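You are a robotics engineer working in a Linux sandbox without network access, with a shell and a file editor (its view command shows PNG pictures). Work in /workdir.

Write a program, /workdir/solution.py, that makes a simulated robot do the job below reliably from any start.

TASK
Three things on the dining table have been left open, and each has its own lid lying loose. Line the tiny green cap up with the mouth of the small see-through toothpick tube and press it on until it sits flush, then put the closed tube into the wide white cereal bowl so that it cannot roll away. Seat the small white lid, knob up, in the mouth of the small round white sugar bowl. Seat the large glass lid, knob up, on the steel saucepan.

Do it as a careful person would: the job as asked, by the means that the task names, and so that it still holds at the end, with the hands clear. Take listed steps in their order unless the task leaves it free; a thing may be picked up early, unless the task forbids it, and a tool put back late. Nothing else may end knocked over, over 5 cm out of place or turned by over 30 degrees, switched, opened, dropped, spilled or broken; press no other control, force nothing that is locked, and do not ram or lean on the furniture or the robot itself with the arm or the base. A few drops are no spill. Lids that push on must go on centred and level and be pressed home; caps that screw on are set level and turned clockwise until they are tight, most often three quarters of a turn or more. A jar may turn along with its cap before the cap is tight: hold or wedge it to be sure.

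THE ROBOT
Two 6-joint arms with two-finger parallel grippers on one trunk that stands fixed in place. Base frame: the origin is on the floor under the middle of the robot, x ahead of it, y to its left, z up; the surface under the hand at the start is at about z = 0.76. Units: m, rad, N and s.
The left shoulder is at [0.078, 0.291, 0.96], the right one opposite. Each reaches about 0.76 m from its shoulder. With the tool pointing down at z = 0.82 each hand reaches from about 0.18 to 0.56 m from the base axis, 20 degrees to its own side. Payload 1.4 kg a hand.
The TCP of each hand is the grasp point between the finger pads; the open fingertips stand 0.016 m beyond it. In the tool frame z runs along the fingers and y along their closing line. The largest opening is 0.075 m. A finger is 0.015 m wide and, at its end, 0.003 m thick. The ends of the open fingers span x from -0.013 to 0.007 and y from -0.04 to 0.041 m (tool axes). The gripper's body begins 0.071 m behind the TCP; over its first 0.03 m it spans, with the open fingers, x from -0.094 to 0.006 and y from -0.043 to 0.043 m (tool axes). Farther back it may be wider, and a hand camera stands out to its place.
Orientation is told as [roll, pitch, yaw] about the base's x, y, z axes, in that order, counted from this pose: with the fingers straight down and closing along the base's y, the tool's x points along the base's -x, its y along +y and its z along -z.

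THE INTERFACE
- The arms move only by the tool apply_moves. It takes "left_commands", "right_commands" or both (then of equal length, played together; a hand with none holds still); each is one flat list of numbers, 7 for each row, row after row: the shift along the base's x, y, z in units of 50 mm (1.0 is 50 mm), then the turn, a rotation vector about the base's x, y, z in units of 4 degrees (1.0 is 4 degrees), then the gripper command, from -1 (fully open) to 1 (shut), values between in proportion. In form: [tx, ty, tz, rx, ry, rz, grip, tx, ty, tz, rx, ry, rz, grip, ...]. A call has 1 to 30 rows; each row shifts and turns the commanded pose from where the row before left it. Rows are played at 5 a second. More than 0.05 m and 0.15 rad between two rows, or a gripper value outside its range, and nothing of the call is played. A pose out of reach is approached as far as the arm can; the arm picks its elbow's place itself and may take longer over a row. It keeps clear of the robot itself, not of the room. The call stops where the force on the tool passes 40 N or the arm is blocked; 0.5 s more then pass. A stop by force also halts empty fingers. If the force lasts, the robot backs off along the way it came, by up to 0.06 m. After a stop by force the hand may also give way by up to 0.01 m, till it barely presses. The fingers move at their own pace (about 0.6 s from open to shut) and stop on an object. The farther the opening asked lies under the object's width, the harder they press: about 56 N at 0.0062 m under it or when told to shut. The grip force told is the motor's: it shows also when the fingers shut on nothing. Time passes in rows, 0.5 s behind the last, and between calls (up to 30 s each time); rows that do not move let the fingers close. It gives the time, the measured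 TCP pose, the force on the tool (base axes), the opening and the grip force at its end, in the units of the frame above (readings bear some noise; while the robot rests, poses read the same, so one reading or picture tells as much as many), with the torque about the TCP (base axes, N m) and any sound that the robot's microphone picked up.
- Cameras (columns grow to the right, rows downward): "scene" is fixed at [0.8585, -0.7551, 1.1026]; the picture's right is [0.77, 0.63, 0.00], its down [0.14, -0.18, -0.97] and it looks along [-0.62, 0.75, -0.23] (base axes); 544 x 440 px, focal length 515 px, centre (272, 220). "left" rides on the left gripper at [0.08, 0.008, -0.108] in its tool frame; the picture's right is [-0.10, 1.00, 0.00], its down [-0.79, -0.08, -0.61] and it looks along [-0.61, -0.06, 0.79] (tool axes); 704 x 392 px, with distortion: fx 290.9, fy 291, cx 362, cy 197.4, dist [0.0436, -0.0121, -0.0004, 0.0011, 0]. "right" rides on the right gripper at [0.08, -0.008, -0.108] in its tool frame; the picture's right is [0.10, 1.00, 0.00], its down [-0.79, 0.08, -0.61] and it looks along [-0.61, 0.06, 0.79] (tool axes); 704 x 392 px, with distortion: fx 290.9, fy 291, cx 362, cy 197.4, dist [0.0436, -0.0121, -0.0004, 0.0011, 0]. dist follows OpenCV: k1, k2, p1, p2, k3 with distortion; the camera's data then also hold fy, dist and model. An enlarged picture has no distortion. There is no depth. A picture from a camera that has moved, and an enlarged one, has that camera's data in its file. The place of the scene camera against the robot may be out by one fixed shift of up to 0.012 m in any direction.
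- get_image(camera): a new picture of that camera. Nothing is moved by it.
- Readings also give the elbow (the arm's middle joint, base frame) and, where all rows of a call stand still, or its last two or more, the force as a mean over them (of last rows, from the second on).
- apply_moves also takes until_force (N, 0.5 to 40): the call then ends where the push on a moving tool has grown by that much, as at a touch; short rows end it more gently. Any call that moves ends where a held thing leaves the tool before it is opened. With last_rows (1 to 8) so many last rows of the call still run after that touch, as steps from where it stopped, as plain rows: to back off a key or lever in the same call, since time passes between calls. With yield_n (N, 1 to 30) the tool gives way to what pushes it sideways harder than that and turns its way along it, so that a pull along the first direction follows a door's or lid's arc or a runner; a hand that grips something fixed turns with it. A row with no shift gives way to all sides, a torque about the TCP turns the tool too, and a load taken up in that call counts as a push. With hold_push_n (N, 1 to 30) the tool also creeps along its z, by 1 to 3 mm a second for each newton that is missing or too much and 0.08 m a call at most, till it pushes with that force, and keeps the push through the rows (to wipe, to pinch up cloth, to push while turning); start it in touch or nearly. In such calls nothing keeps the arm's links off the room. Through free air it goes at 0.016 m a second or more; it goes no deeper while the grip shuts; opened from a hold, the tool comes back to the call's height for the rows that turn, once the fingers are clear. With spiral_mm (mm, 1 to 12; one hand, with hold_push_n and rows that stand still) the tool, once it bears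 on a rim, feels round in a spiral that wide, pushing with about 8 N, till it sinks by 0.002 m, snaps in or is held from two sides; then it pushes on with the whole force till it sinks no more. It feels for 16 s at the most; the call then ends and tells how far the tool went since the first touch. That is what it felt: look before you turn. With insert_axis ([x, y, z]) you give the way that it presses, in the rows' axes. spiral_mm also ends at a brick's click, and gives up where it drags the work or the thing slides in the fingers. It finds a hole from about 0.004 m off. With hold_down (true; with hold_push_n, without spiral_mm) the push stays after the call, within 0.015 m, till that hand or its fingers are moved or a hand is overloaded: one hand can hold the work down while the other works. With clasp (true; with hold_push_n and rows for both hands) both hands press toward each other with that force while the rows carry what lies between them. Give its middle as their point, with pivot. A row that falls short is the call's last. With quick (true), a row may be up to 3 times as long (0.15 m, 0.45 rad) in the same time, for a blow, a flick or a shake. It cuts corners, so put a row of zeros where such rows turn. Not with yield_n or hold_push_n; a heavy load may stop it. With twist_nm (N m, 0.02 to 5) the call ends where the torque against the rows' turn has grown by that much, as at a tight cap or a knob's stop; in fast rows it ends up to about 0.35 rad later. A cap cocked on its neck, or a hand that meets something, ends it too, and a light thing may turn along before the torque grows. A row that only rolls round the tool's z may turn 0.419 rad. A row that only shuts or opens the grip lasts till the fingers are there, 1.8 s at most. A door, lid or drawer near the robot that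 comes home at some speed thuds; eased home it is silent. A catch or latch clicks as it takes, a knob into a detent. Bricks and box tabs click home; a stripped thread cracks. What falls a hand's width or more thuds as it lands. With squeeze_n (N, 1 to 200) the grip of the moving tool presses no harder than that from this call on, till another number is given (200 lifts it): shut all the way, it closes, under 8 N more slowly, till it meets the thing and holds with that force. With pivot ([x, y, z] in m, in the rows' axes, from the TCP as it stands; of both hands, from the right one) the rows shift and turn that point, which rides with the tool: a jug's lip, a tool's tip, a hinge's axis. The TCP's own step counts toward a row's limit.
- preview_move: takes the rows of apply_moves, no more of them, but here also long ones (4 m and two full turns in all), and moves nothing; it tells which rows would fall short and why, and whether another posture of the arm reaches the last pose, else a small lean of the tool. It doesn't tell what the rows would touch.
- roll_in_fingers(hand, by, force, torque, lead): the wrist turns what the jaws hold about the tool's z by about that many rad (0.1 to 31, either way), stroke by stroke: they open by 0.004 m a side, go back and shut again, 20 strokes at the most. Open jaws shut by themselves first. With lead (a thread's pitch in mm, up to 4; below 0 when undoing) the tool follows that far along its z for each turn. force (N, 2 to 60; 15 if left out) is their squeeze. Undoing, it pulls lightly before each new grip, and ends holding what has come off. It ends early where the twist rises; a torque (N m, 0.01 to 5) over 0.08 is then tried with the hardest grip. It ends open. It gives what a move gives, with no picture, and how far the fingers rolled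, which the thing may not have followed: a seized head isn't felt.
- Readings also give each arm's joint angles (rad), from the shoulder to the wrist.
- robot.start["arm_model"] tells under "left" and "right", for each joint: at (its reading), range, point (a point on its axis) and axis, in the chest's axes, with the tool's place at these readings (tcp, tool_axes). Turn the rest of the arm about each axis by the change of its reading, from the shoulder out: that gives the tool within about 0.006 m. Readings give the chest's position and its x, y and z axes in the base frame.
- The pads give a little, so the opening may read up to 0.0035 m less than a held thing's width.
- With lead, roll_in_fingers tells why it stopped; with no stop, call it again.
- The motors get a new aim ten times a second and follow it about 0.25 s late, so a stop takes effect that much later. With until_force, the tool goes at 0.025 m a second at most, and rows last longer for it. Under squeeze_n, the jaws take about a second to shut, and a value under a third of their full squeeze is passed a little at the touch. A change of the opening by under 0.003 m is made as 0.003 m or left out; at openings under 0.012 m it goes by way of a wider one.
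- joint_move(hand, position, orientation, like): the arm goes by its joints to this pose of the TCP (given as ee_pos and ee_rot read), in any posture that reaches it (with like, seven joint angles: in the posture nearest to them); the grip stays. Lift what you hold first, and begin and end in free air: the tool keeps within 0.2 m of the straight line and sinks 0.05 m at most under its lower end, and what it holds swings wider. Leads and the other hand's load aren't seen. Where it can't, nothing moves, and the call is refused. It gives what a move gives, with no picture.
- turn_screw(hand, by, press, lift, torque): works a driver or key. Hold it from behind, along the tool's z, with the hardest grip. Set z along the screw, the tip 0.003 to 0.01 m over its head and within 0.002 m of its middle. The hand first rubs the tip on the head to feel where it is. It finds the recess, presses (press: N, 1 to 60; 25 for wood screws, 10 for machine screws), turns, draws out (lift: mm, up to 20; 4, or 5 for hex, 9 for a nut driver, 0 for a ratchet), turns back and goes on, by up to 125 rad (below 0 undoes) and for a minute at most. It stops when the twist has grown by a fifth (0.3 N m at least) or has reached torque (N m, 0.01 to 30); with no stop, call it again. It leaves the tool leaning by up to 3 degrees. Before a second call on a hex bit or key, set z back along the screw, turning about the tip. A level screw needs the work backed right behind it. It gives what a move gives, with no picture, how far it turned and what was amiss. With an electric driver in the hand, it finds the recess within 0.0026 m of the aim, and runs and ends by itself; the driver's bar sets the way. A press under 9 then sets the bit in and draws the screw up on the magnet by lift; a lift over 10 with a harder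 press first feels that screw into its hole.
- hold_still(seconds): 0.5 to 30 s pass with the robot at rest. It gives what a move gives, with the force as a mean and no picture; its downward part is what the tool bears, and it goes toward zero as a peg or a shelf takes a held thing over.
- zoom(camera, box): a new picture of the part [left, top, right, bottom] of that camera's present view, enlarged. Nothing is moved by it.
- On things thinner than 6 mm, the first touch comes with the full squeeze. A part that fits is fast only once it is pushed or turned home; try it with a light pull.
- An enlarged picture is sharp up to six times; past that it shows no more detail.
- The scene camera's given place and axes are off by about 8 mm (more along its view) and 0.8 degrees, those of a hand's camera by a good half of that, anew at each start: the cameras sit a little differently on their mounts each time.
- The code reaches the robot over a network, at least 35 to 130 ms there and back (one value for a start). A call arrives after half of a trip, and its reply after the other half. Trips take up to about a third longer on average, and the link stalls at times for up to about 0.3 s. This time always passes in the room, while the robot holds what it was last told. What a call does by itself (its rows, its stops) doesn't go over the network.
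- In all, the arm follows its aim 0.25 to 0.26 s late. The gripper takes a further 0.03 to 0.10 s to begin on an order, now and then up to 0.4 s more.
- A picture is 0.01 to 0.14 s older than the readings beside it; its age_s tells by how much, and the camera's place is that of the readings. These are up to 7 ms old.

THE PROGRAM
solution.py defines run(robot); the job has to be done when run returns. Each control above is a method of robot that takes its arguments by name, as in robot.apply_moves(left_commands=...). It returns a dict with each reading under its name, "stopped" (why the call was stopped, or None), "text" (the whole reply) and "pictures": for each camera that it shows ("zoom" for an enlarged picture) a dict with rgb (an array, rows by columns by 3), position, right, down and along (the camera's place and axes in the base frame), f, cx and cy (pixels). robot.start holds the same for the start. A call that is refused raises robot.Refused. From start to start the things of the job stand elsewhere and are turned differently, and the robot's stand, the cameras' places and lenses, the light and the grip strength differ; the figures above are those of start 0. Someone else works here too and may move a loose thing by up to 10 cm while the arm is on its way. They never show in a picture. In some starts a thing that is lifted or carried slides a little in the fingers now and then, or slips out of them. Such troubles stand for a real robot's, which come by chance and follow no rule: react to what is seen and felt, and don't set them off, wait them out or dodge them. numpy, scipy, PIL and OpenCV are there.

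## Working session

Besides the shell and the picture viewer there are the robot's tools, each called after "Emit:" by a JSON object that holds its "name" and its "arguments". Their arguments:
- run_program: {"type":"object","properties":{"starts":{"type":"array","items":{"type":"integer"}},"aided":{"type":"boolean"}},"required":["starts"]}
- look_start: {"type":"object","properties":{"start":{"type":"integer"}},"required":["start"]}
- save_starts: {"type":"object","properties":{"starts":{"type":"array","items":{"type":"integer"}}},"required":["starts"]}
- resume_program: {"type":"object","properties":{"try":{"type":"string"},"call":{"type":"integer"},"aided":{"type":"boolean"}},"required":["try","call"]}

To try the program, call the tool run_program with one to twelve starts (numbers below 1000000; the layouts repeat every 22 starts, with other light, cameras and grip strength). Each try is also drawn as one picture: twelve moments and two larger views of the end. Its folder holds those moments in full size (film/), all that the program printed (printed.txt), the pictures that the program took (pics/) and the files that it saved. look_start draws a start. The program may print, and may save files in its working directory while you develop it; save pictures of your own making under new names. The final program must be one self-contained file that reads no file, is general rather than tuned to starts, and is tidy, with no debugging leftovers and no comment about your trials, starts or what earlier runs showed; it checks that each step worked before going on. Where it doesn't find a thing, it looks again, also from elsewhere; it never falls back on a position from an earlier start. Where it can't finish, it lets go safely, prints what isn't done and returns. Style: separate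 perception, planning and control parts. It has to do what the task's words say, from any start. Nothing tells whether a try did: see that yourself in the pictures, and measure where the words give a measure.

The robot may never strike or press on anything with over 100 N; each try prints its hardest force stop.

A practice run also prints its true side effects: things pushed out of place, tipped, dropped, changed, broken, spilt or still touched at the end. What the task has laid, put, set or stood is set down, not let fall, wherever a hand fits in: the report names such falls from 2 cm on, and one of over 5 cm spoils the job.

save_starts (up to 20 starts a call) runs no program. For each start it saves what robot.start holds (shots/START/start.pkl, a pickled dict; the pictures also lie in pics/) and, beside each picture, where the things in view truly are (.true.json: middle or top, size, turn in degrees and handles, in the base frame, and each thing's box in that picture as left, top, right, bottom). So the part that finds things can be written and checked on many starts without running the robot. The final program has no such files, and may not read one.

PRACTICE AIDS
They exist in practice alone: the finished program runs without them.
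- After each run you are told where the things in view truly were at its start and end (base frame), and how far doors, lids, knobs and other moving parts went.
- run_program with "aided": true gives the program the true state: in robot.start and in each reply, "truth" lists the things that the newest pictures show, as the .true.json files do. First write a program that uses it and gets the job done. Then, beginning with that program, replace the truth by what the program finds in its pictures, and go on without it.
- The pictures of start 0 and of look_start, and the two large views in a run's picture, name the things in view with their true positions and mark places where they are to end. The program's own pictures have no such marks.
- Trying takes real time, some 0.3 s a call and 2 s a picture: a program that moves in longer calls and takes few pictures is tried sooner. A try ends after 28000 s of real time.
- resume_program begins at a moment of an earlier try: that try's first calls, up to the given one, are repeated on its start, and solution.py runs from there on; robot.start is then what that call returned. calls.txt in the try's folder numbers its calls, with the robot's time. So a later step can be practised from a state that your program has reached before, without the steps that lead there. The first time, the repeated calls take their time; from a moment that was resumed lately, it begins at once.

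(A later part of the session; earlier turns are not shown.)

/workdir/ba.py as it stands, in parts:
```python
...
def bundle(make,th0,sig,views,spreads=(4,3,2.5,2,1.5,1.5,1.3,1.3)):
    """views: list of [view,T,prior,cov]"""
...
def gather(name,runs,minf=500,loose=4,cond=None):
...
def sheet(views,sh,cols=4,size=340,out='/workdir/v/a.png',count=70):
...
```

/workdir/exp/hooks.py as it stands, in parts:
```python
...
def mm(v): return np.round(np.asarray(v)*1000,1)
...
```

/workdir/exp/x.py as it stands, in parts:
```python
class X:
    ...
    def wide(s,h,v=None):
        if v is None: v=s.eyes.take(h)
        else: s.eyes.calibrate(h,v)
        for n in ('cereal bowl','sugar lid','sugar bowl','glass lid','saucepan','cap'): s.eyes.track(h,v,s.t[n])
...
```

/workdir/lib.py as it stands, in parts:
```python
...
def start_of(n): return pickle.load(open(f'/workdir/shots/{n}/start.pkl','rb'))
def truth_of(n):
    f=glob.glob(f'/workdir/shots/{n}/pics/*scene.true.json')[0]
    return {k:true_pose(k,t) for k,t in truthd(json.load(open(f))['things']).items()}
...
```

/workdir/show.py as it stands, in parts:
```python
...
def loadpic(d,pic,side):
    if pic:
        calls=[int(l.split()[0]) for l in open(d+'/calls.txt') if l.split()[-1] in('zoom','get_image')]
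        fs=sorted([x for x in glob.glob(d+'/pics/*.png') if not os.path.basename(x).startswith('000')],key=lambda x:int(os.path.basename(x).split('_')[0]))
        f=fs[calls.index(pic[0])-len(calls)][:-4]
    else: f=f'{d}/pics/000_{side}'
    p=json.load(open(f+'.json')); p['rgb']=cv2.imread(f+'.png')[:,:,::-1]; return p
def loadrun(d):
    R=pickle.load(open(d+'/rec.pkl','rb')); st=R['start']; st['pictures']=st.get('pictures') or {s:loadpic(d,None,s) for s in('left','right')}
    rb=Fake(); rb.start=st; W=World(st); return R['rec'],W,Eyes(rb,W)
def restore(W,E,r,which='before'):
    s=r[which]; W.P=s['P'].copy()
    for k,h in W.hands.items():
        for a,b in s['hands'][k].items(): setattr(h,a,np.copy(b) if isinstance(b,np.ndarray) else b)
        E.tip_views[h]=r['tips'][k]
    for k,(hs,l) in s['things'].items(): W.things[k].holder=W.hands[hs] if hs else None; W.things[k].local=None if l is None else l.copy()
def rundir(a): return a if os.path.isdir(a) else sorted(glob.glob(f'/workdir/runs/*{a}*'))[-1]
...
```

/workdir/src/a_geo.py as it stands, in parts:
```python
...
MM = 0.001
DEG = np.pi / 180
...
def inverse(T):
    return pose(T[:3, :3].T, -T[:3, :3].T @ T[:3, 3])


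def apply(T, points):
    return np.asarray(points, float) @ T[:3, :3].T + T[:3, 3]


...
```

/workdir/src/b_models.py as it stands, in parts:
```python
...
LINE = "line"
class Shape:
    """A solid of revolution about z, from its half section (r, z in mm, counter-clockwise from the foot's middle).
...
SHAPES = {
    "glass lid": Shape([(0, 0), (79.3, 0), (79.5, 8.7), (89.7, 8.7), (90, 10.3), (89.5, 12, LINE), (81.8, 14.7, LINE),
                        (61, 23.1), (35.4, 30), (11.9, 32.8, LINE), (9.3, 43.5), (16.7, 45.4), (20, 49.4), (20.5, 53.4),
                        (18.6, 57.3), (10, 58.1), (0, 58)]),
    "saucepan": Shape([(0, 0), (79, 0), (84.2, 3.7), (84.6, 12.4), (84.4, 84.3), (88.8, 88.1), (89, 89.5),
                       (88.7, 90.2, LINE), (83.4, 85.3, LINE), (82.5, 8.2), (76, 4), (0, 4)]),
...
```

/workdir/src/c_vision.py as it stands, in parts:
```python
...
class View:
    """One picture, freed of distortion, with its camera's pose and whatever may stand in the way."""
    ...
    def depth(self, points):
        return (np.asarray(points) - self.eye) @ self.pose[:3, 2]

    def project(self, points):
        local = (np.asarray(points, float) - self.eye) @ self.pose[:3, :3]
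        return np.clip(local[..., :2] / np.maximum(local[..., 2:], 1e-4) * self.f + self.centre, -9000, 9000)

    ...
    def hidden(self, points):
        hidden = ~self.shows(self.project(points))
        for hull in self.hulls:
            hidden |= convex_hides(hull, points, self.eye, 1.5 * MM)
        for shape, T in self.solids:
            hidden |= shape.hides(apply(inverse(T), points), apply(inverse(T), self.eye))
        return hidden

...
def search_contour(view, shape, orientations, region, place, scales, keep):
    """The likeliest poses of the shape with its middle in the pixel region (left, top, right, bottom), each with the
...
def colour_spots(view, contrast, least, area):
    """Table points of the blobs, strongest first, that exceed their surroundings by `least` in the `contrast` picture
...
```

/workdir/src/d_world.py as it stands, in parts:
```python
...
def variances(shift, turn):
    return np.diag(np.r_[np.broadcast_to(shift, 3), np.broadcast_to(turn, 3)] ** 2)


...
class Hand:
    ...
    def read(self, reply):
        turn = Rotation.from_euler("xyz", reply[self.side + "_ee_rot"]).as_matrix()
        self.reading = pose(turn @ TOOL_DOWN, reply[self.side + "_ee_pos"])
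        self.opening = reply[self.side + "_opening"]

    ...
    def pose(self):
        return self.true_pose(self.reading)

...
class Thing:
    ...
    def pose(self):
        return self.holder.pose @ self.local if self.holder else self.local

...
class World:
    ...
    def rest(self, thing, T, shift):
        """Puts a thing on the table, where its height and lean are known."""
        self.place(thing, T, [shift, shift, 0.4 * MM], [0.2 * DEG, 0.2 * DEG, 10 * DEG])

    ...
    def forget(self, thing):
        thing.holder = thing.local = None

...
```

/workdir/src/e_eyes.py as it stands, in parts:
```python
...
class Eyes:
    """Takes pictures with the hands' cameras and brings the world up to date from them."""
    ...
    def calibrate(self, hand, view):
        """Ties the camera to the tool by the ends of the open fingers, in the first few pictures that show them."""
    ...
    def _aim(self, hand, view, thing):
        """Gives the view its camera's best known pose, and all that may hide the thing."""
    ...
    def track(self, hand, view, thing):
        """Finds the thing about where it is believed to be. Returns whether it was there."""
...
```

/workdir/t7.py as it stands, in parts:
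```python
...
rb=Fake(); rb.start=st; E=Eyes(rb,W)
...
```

Emit:
{"name": "resume_program", "arguments": {"try": "008_start17", "call": 77, "aided": true}}

```text
start 17: the program ran to its end; ended at 120 s after 23 calls; force stops 0; side effects: pick tube is still touched; pick tube/cap is still touched; picture: runs/010_start17/film.png
truly, at the start (base frame, m): sugar bowl lid middle [0.419, -0.182, 0.778], turned -77.0 degrees; sugar bowl middle [0.528, -0.304, 0.792], turned 19.0 degrees; toothpick tube middle [0.475, -0.001, 0.77], turned 90.0 degrees; cereal bowl middle [0.58, -0.01, 0.794], turned 90.0 degrees; saucepan lid middle [0.317, 0.33, 0.789], turned 124.0 degrees; saucepan middle [0.58, 0.313, 0.809], turned 90.0 degrees; lid middle [0.45, 0.09, 0.769], turned 90.0 degrees; lid middle [0.55, -0.755, 0.997], turned 90.0 degrees; orange flask middle [0.55, -0.755, 0.884], turned 90.0 degrees
truly, at the end (base frame, m): sugar bowl lid middle [0.419, -0.182, 0.778], turned -77.0 degrees; sugar bowl middle [0.528, -0.304, 0.792], turned 19.0 degrees; toothpick tube middle [0.425, -0.028, 0.811], turned 174.0 degrees; cereal bowl middle [0.58, -0.01, 0.794], turned 90.0 degrees; saucepan lid middle [0.317, 0.33, 0.789], turned 124.0 degrees; saucepan middle [0.58, 0.313, 0.809], turned 90.0 degrees; lid middle [0.425, -0.007, 0.816], turned 163.0 degrees; bag of snacks middle [0.854, -0.004, 0.792]
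t call last):
  File "solution.py", line 1170, in run
    try: _run(Spy(robot))
         ~~~~^^^^^^^^^^^^
  File "solution.py", line 1103, in run
    r=robot.preview_move(**{h.side+'_commands':[float(v) for s in st[h] for v in (*s/Arms.ROW_UNITS,1)] for h in st}); log(F,{k:v for k,v in r.items() if k!='truth'})
  File "solution.py", line 1135, in g
    log('   ',name,[f"{d[0]}{len(k[d+'_commands'])//7} F{r.get(d+'_mean force',r[d+'_ft_force'])} o{r[d+'_opening']} g{r[d+'_finger_force']}" for d in sides],o or '',r['stopped'] or '',[l[:400] for l in ex if l.strip()] or '')
                                                                               ~^^^^^^^^^^^^^^^
KeyError: 'left_ft_force'
```

```bash
cd /workdir; ./lg 010_ "REL|preview|heard|text|MISS|Error" 560; ./lg 010_ "track l" 60 | tr '\n' ' '
```

```text
[ 79   0.0] REL start [  0.   -0.2 -14.4] [-1.8 -1.3] true dist 21.4 est 19.2
[ 83  99.1] #7 track l tube MISS f986 q[0.14 0.11] c0.66  0.4s
[ 83  99.1] REL ajar [  0.5  -2.6 -22.2] [-1.2 -1.4] true dist 21.4 est 11.7
[ 85 102.8] #9 track l tube MISS f921 q[0.11 0.11] c0.67  0.3s
[ 85 102.8] REL ajar [  0.5  -2.7 -22.4] [-1.2 -1.2] true dist 21.4 est 11.5
[ 87 105.5] #11 track l tube MISS f875 q[0.1 0.1] c0.68  0.3s
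[ 87 105.5] REL ajar [  0.5  -2.7 -22.5] [-1.2 -1.1] true dist 22.4 est 11.4
[ 91 110.9] #15 track l tube MISS f858 q[0.16 0.13] c0.65  0.3s
[ 91 110.9] REL  [  0.5  -2.9 -22.6] [-1.2 -1.2] true dist 22.4 est 11.4
[ 98 118.8] #17 track r cap MISS f1064 q[0.35 0.33] c0.22  0.2s
[ 99 118.8] #19 track l tube MISS f838 q[0.17 0.15] c0.41  0.3s
[ 99 118.8] REL regrip [  0.3  -3.2 -25.2] [-1.8 -1. ] true dist 21.6 est 9.0
    r=robot.preview_move(**{h.side+'_commands':[float(v) for s in st[h] for v in (*s/Arms.ROW_UNITS,1)] for h in st}); log(F,{k:v for k,v in r.items() if k!='truth'})
KeyError: 'left_ft_force'
[ 79   0.0] #2 track l cap OK f833 q[0.88] c0.42 innov [ 0.  [ 79   0.0] #3 track l tube OK f833 q[0.77 0.77] c0.18 innov [ 83  99.1] #6 track l cap OK f986 q[0.41 0.18] c0.86 innov  [ 83  99.1] #7 track l tube MISS f986 q[0.14 0.11] c0.66  0. [ 85 102.8] #8 track l cap OK f921 q[0.45 0.33] c0.73 innov  [ 85 102.8] #9 track l tube MISS f921 q[0.11 0.11] c0.67  0. [ 87 105.5] #10 track l cap OK f875 q[0.5  0.31] c0.53 innov [ 87 105.5] #11 track l tube MISS f875 q[0.1 0.1] c0.68  0.3 [ 91 110.9] #14 track l cap OK f858 q[0.51 0.29] c0.59 innov [ 91 110.9] #15 track l tube MISS f858 q[0.16 0.13] c0.65  0 [ 99 118.8] #18 track l cap OK f838 q[0.59 0.27] c0.27 innov [ 99 118.8] #19 track l tube MISS f838 q[0.17 0.15] c0.41  0 
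```

```bash
cd /workdir; python3 show.py 010_ 3 7 9 11 && echo ok
```

```text
ok
```

View /workdir/v/a.png

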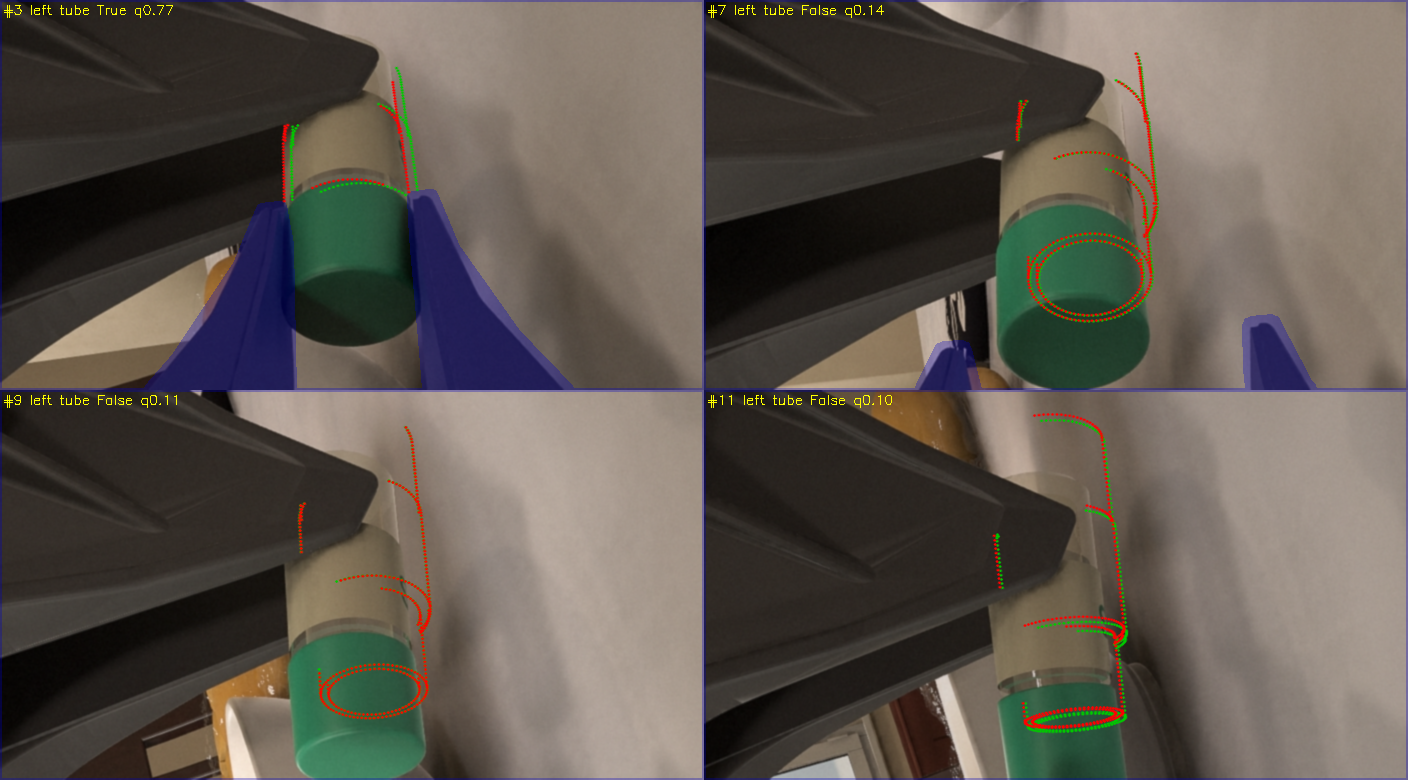

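```bash
cd /workdir; cat > t14.py <<'E'
exec(open('/workdir/ba.py').read())
def make(t):
    R,Rl,z0,z1,zs,Rn,zc,Rc,hc=t
    return [(0,0),(R,0,LINE),(R,z0-.05),(Rl,z0,LINE),(Rl,z1,LINE),(R,z1+.05),(R,zs),(Rn,zs,LINE),(Rn,zc),(Rc,zc,LINE),(Rc,zc+hc-.6),(Rc-.5,zc+hc,LINE),(0,zc+hc)]
t0=[10.5,10.85,15.1,34.2,35.2,9,37,11,17.8]; sh=Shape(make(t0)); V=[]
d=rundir(sys.argv[1]); rec,W,E=loadrun(d)
for i in map(int,sys.argv[2:]):
    r=rec[i]; v=View(loadpic(d,r['pic'],r['side'])); h=W.hands[r['side']]; th=W.things['tube']; restore(W,E,r,'after'); W.forget(W.things['cap']); E._aim(h,v,th); hulls=v.hulls; v.hulls=[]
    T=th.pose; cov=variances(6*MM,4*DEG); c=v.project(apply(T,sh.middle)); depth=v.depth(apply(T,sh.middle))
    def place(px):
        rays=v.rays(px); return v.eye+rays*depth/(rays@v.pose[:3,2])[...,None]
    fs=[_fc(v,sh,s,T,cov,1.5*b) for s,b in search_contour(v,sh,[T[:3,:3]],np.r_[c-110,c+110],place,(0.9,0.95,1,1.05),4)]
    f=max(fs,key=lambda f:f.quality); print(i,[round(x.quality,2) for x in fs],mm((inverse(T)@f.pose)[:3,3]))
    v.hulls=[apply(f.pose@inverse(T),x) for x in hulls]; V.append([v,f.pose,f.pose,cov]); v.tag=str(i)
th,sh=bundle(make,t0,[.02,.02,.05,.05,.1,.05,2,1,1],V); sheet(V,sh,cols=len(V))
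E
python3 t14.py 010_ 7 9 11 15
```

```text
7 [np.float64(0.64), np.float64(0.28), np.float64(0.26)] [-4.2 -5.1  3.2]
9 [np.float64(0.6), np.float64(0.24), np.float64(0.23), np.float64(0.23)] [-4.3 -4.9  4.5]
11 [np.float64(0.6), np.float64(0.25), np.float64(0.22), np.float64(0.18)] [-4.  -3.4  6.6]
15 [np.float64(0.63), np.float64(0.25), np.float64(0.28), np.float64(0.25)] [-4.3 -5.9  3.6]
[10.51 10.84 15.12 34.18 35.24  9.   37.13 11.19 17.69] +- [0.02 0.02 0.05 0.05 0.07 0.05 0.07 0.04 0.08]
[0.74 0.75 0.76 0.75]
```

```bash
cd /workdir; cat > t15.py <<'E'
exec(open('/workdir/ba.py').read())
def make(t):
    R,b,h,c,ch=t
    return [(0,16),(b,16),(b,0,LINE),(R,0,LINE),(R,h-ch),(R-c,h,LINE),(0,h)]
V=gather('cap',['007_start17','007_start2','006_start17'],cond=lambda d,i,r:r['fit'][1]>0.7)
th,sh=bundle(make,[11.22,9.2,18,0.5,0.6],[0.01,1,1,0.3,0.3],V)
E
python3 t15.py; cat t7.py | head -30; cat > t16.py <<'E'
exec(open('/workdir/lib.py').read())
class F: pass
rows=[]
for n in range(40):
    st=start_of(n); tr=truth_of(n); rb=F(); rb.start=st; W=World(st); E=Eyes(rb,W); out=[]
    for k,T in tr.items():
        if k not in('tube','cap'): W.rest(W.things[k],T,0.001)
    for s,h in W.hands.items():
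        v=E.wide[h]; E.calibrate(h,v)
        for k in('cereal bowl','sugar lid','sugar bowl','saucepan','glass lid'):
            if W.things[k].known: E.track(h,v,W.things[k])
        for k,con,least,area in(('cap',-v.lab[...,1],5,4.5e-4),('tube',v.lab[...,2],2.5,4e-4)):
            if k not in tr: out.append('  ?  '); continue
            E._aim(h,v,W.things[k]); m=apply(tr[k],SHAPES[k].middle)
            vis=1-v.hidden(m+np.array([[0,0,.012],[.008,0,.012],[-.008,0,.012],[0,.008,.012],[0,-.008,.012]])).mean()
            sp=colour_spots(v,con,least,area); r=[i for i,p in enumerate(sp) if np.linalg.norm(p-m)<0.018]
            out.append(f"{k[0]}{vis:.1f}:{r[0] if r else '-'}/{len(sp):<2d}")
    print(n,*out,end=' | ' if n%2==0 else '\n')
E
python3 t16.py
```

```text
[11.21  9.11 17.73  0.54  0.69] +- [0.01 0.02 0.03 0.02 0.03]
[0.86 0.83 0.81 0.8  0.8  0.9  0.86 0.84 0.83 0.81 0.8  0.77 0.92 0.87 0.84 0.83 0.81 0.81 0.8  0.9  0.88 0.89 0.88 0.89 0.88 0.89 0.88 0.87 0.88 0.87 0.88 0.87]
exec(open('/workdir/lib.py').read())
class Fake: pass
n=int(sys.argv[1])
st=start_of(n); W=World(st); log=pickle.load(open(f'runs/004_start{n}/log.pkl','rb')); tr=truth_of(n)
rb=Fake(); rb.start=st; E=Eyes(rb,W)
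fits=[]
_f=fit_contour
def fit_contour(*a):
    r=_f(*a)
    if r: fits.append(r)
    return r
ims=[]
for e in log:
    if e['cam']=='scene': continue
    h=W.hands[e['cam']]; W.note_readings(e['read']); v=E._open(h,e['pic']); E.calibrate(h,v)
    s=''
    for name in ('cereal bowl','glass lid','saucepan','sugar bowl','sugar lid'):
        th=W.things[name]; fits.clear(); t=time.time()
        mode='t' if th.known else 'F'
        ok=E.track(h,v,th) if th.known else E.find(h,v,th,[np.eye(3)])
        q=sorted([f.quality for f in fits])[::-1][:2]
        s+=f' | {name[:7]} {mode}{int(ok)} q={np.round(q,2)} '+(str(np.round((th.pose[:3,3]-tr[name][:3,3])[:2]*1000).astype(int)) if ok else '')+f' {time.time()-t:.1f}s'
    print(e['cam'][0],E.tip_views[h],s)
    v.pose=h.camera
    ims.append(draw(v,[(t.shape,t.pose) for t in W.things.values() if t.known]))
for h in W.hands.values(): print(np.degrees(h.offsets),pose_twist(inverse(h.given_mount)@h.mount))
mont(ims[:6],2); mont(ims[12:18],2,'v/b.png')
0 c1.0:0/3  t0.6:3/23 c0.0:-/2  t1.0:1/14 | 1 c1.0:0/1  t0.0:-/15 c1.0:0/1  t1.0:2/18
2 c1.0:0/2  t0.2:1/23 c0.0:0/1  t1.0:0/11 | 3 c1.0:0/1  t0.2:3/22 c1.0:0/1  t1.0:1/19
4 c1.0:0/1  t0.8:0/19 c0.4:0/1  t1.0:0/18 | 5 c1.0:0/1  t0.0:-/18 c1.0:0/4  t1.0:0/20
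6 c1.0:0/3  t0.0:-/26 c0.6:0/2  t1.0:2/22 | 7 c1.0:0/2  t1.0:0/24 c1.0:0/3  t1.0:0/18
8 c1.0:0/1  t0.0:-/16 c1.0:0/5  t0.0:-/16 | 9 c1.0:0/1  t1.0:4/24 c1.0:0/2  t1.0:0/12
10 c1.0:0/2  t0.4:3/26 c0.0:-/0  t0.0:-/10 | 11 c1.0:0/1  t0.0:-/20 c0.0:-/2  t0.8:3/18
12 c1.0:0/1  t0.0:-/18 c0.0:-/1  t1.0:4/19 | 13 c1.0:0/4  t0.2:0/23 c1.0:0/2  t1.0:0/21
14 c1.0:0/2  t0.2:1/32 c0.0:-/0  t1.0:1/22 | 15 c1.0:0/1  t0.0:-/28 c0.0:0/1  t1.0:3/30
16 c1.0:0/2  t0.8:0/20 c0.0:-/0  t0.0:-/11 | 17 c1.0:0/2  t1.0:1/28 c1.0:0/2  t1.0:2/20
18 c1.0:0/1  t0.0:-/23 c1.0:0/1  t1.0:0/15 | 19 c1.0:0/1  t0.0:-/21 c1.0:0/4  t1.0:-/19
20 c1.0:0/1  t1.0:5/22 c0.0:-/1  t1.0:1/19 | 21 c1.0:0/1  t0.0:-/11 c0.0:-/0  t1.0:1/15
22 c1.0:0/3  t1.0:1/14 c0.0:-/2  t1.0:2/12 | 23 c1.0:0/1  t0.8:0/17 c1.0:0/1  t1.0:3/11
24 c1.0:0/1  t0.0:-/19 c1.0:0/2  t0.2:12/18 | 25 c1.0:0/1  t1.0:8/23 c1.0:0/1  t1.0:6/18
26 c1.0:0/1  t0.0:-/22 c0.4:0/1  t1.0:1/13 | 27 c1.0:0/1  t0.0:-/24 c1.0:0/5  t0.8:0/14
28 c1.0:0/1  t0.4:4/21 c1.0:0/2  t1.0:2/19 | 29 c1.0:0/2  t1.0:0/26 c1.0:0/3  t1.0:2/11
30 c1.0:-/1  t0.0:-/17 c0.0:-/1  t1.0:0/14 | 31 c1.0:0/1  t1.0:0/16 c1.0:0/1  t1.0:0/11
32 c1.0:0/2  t1.0:4/29 c0.0:-/0  t1.0:1/10 | 33 c1.0:0/1  t1.0:1/10 c1.0:0/2  t1.0:1/14
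34 c1.0:0/1  t0.0:-/12 c1.0:0/3  t1.0:0/11 | 35 c1.0:0/4  t0.6:1/20 c1.0:0/2  t1.0:1/24
36 c1.0:0/1  t1.0:1/29 c1.0:0/4  t1.0:1/16 | 37 c1.0:0/2  t0.0:-/18 c1.0:0/1  t1.0:0/10
38 c1.0:0/2  t1.0:1/15 c0.0:-/0  t0.0:2/5  | 39 c1.0:0/2  t0.0:-/23 c1.0:0/1  t1.0:0/17
```

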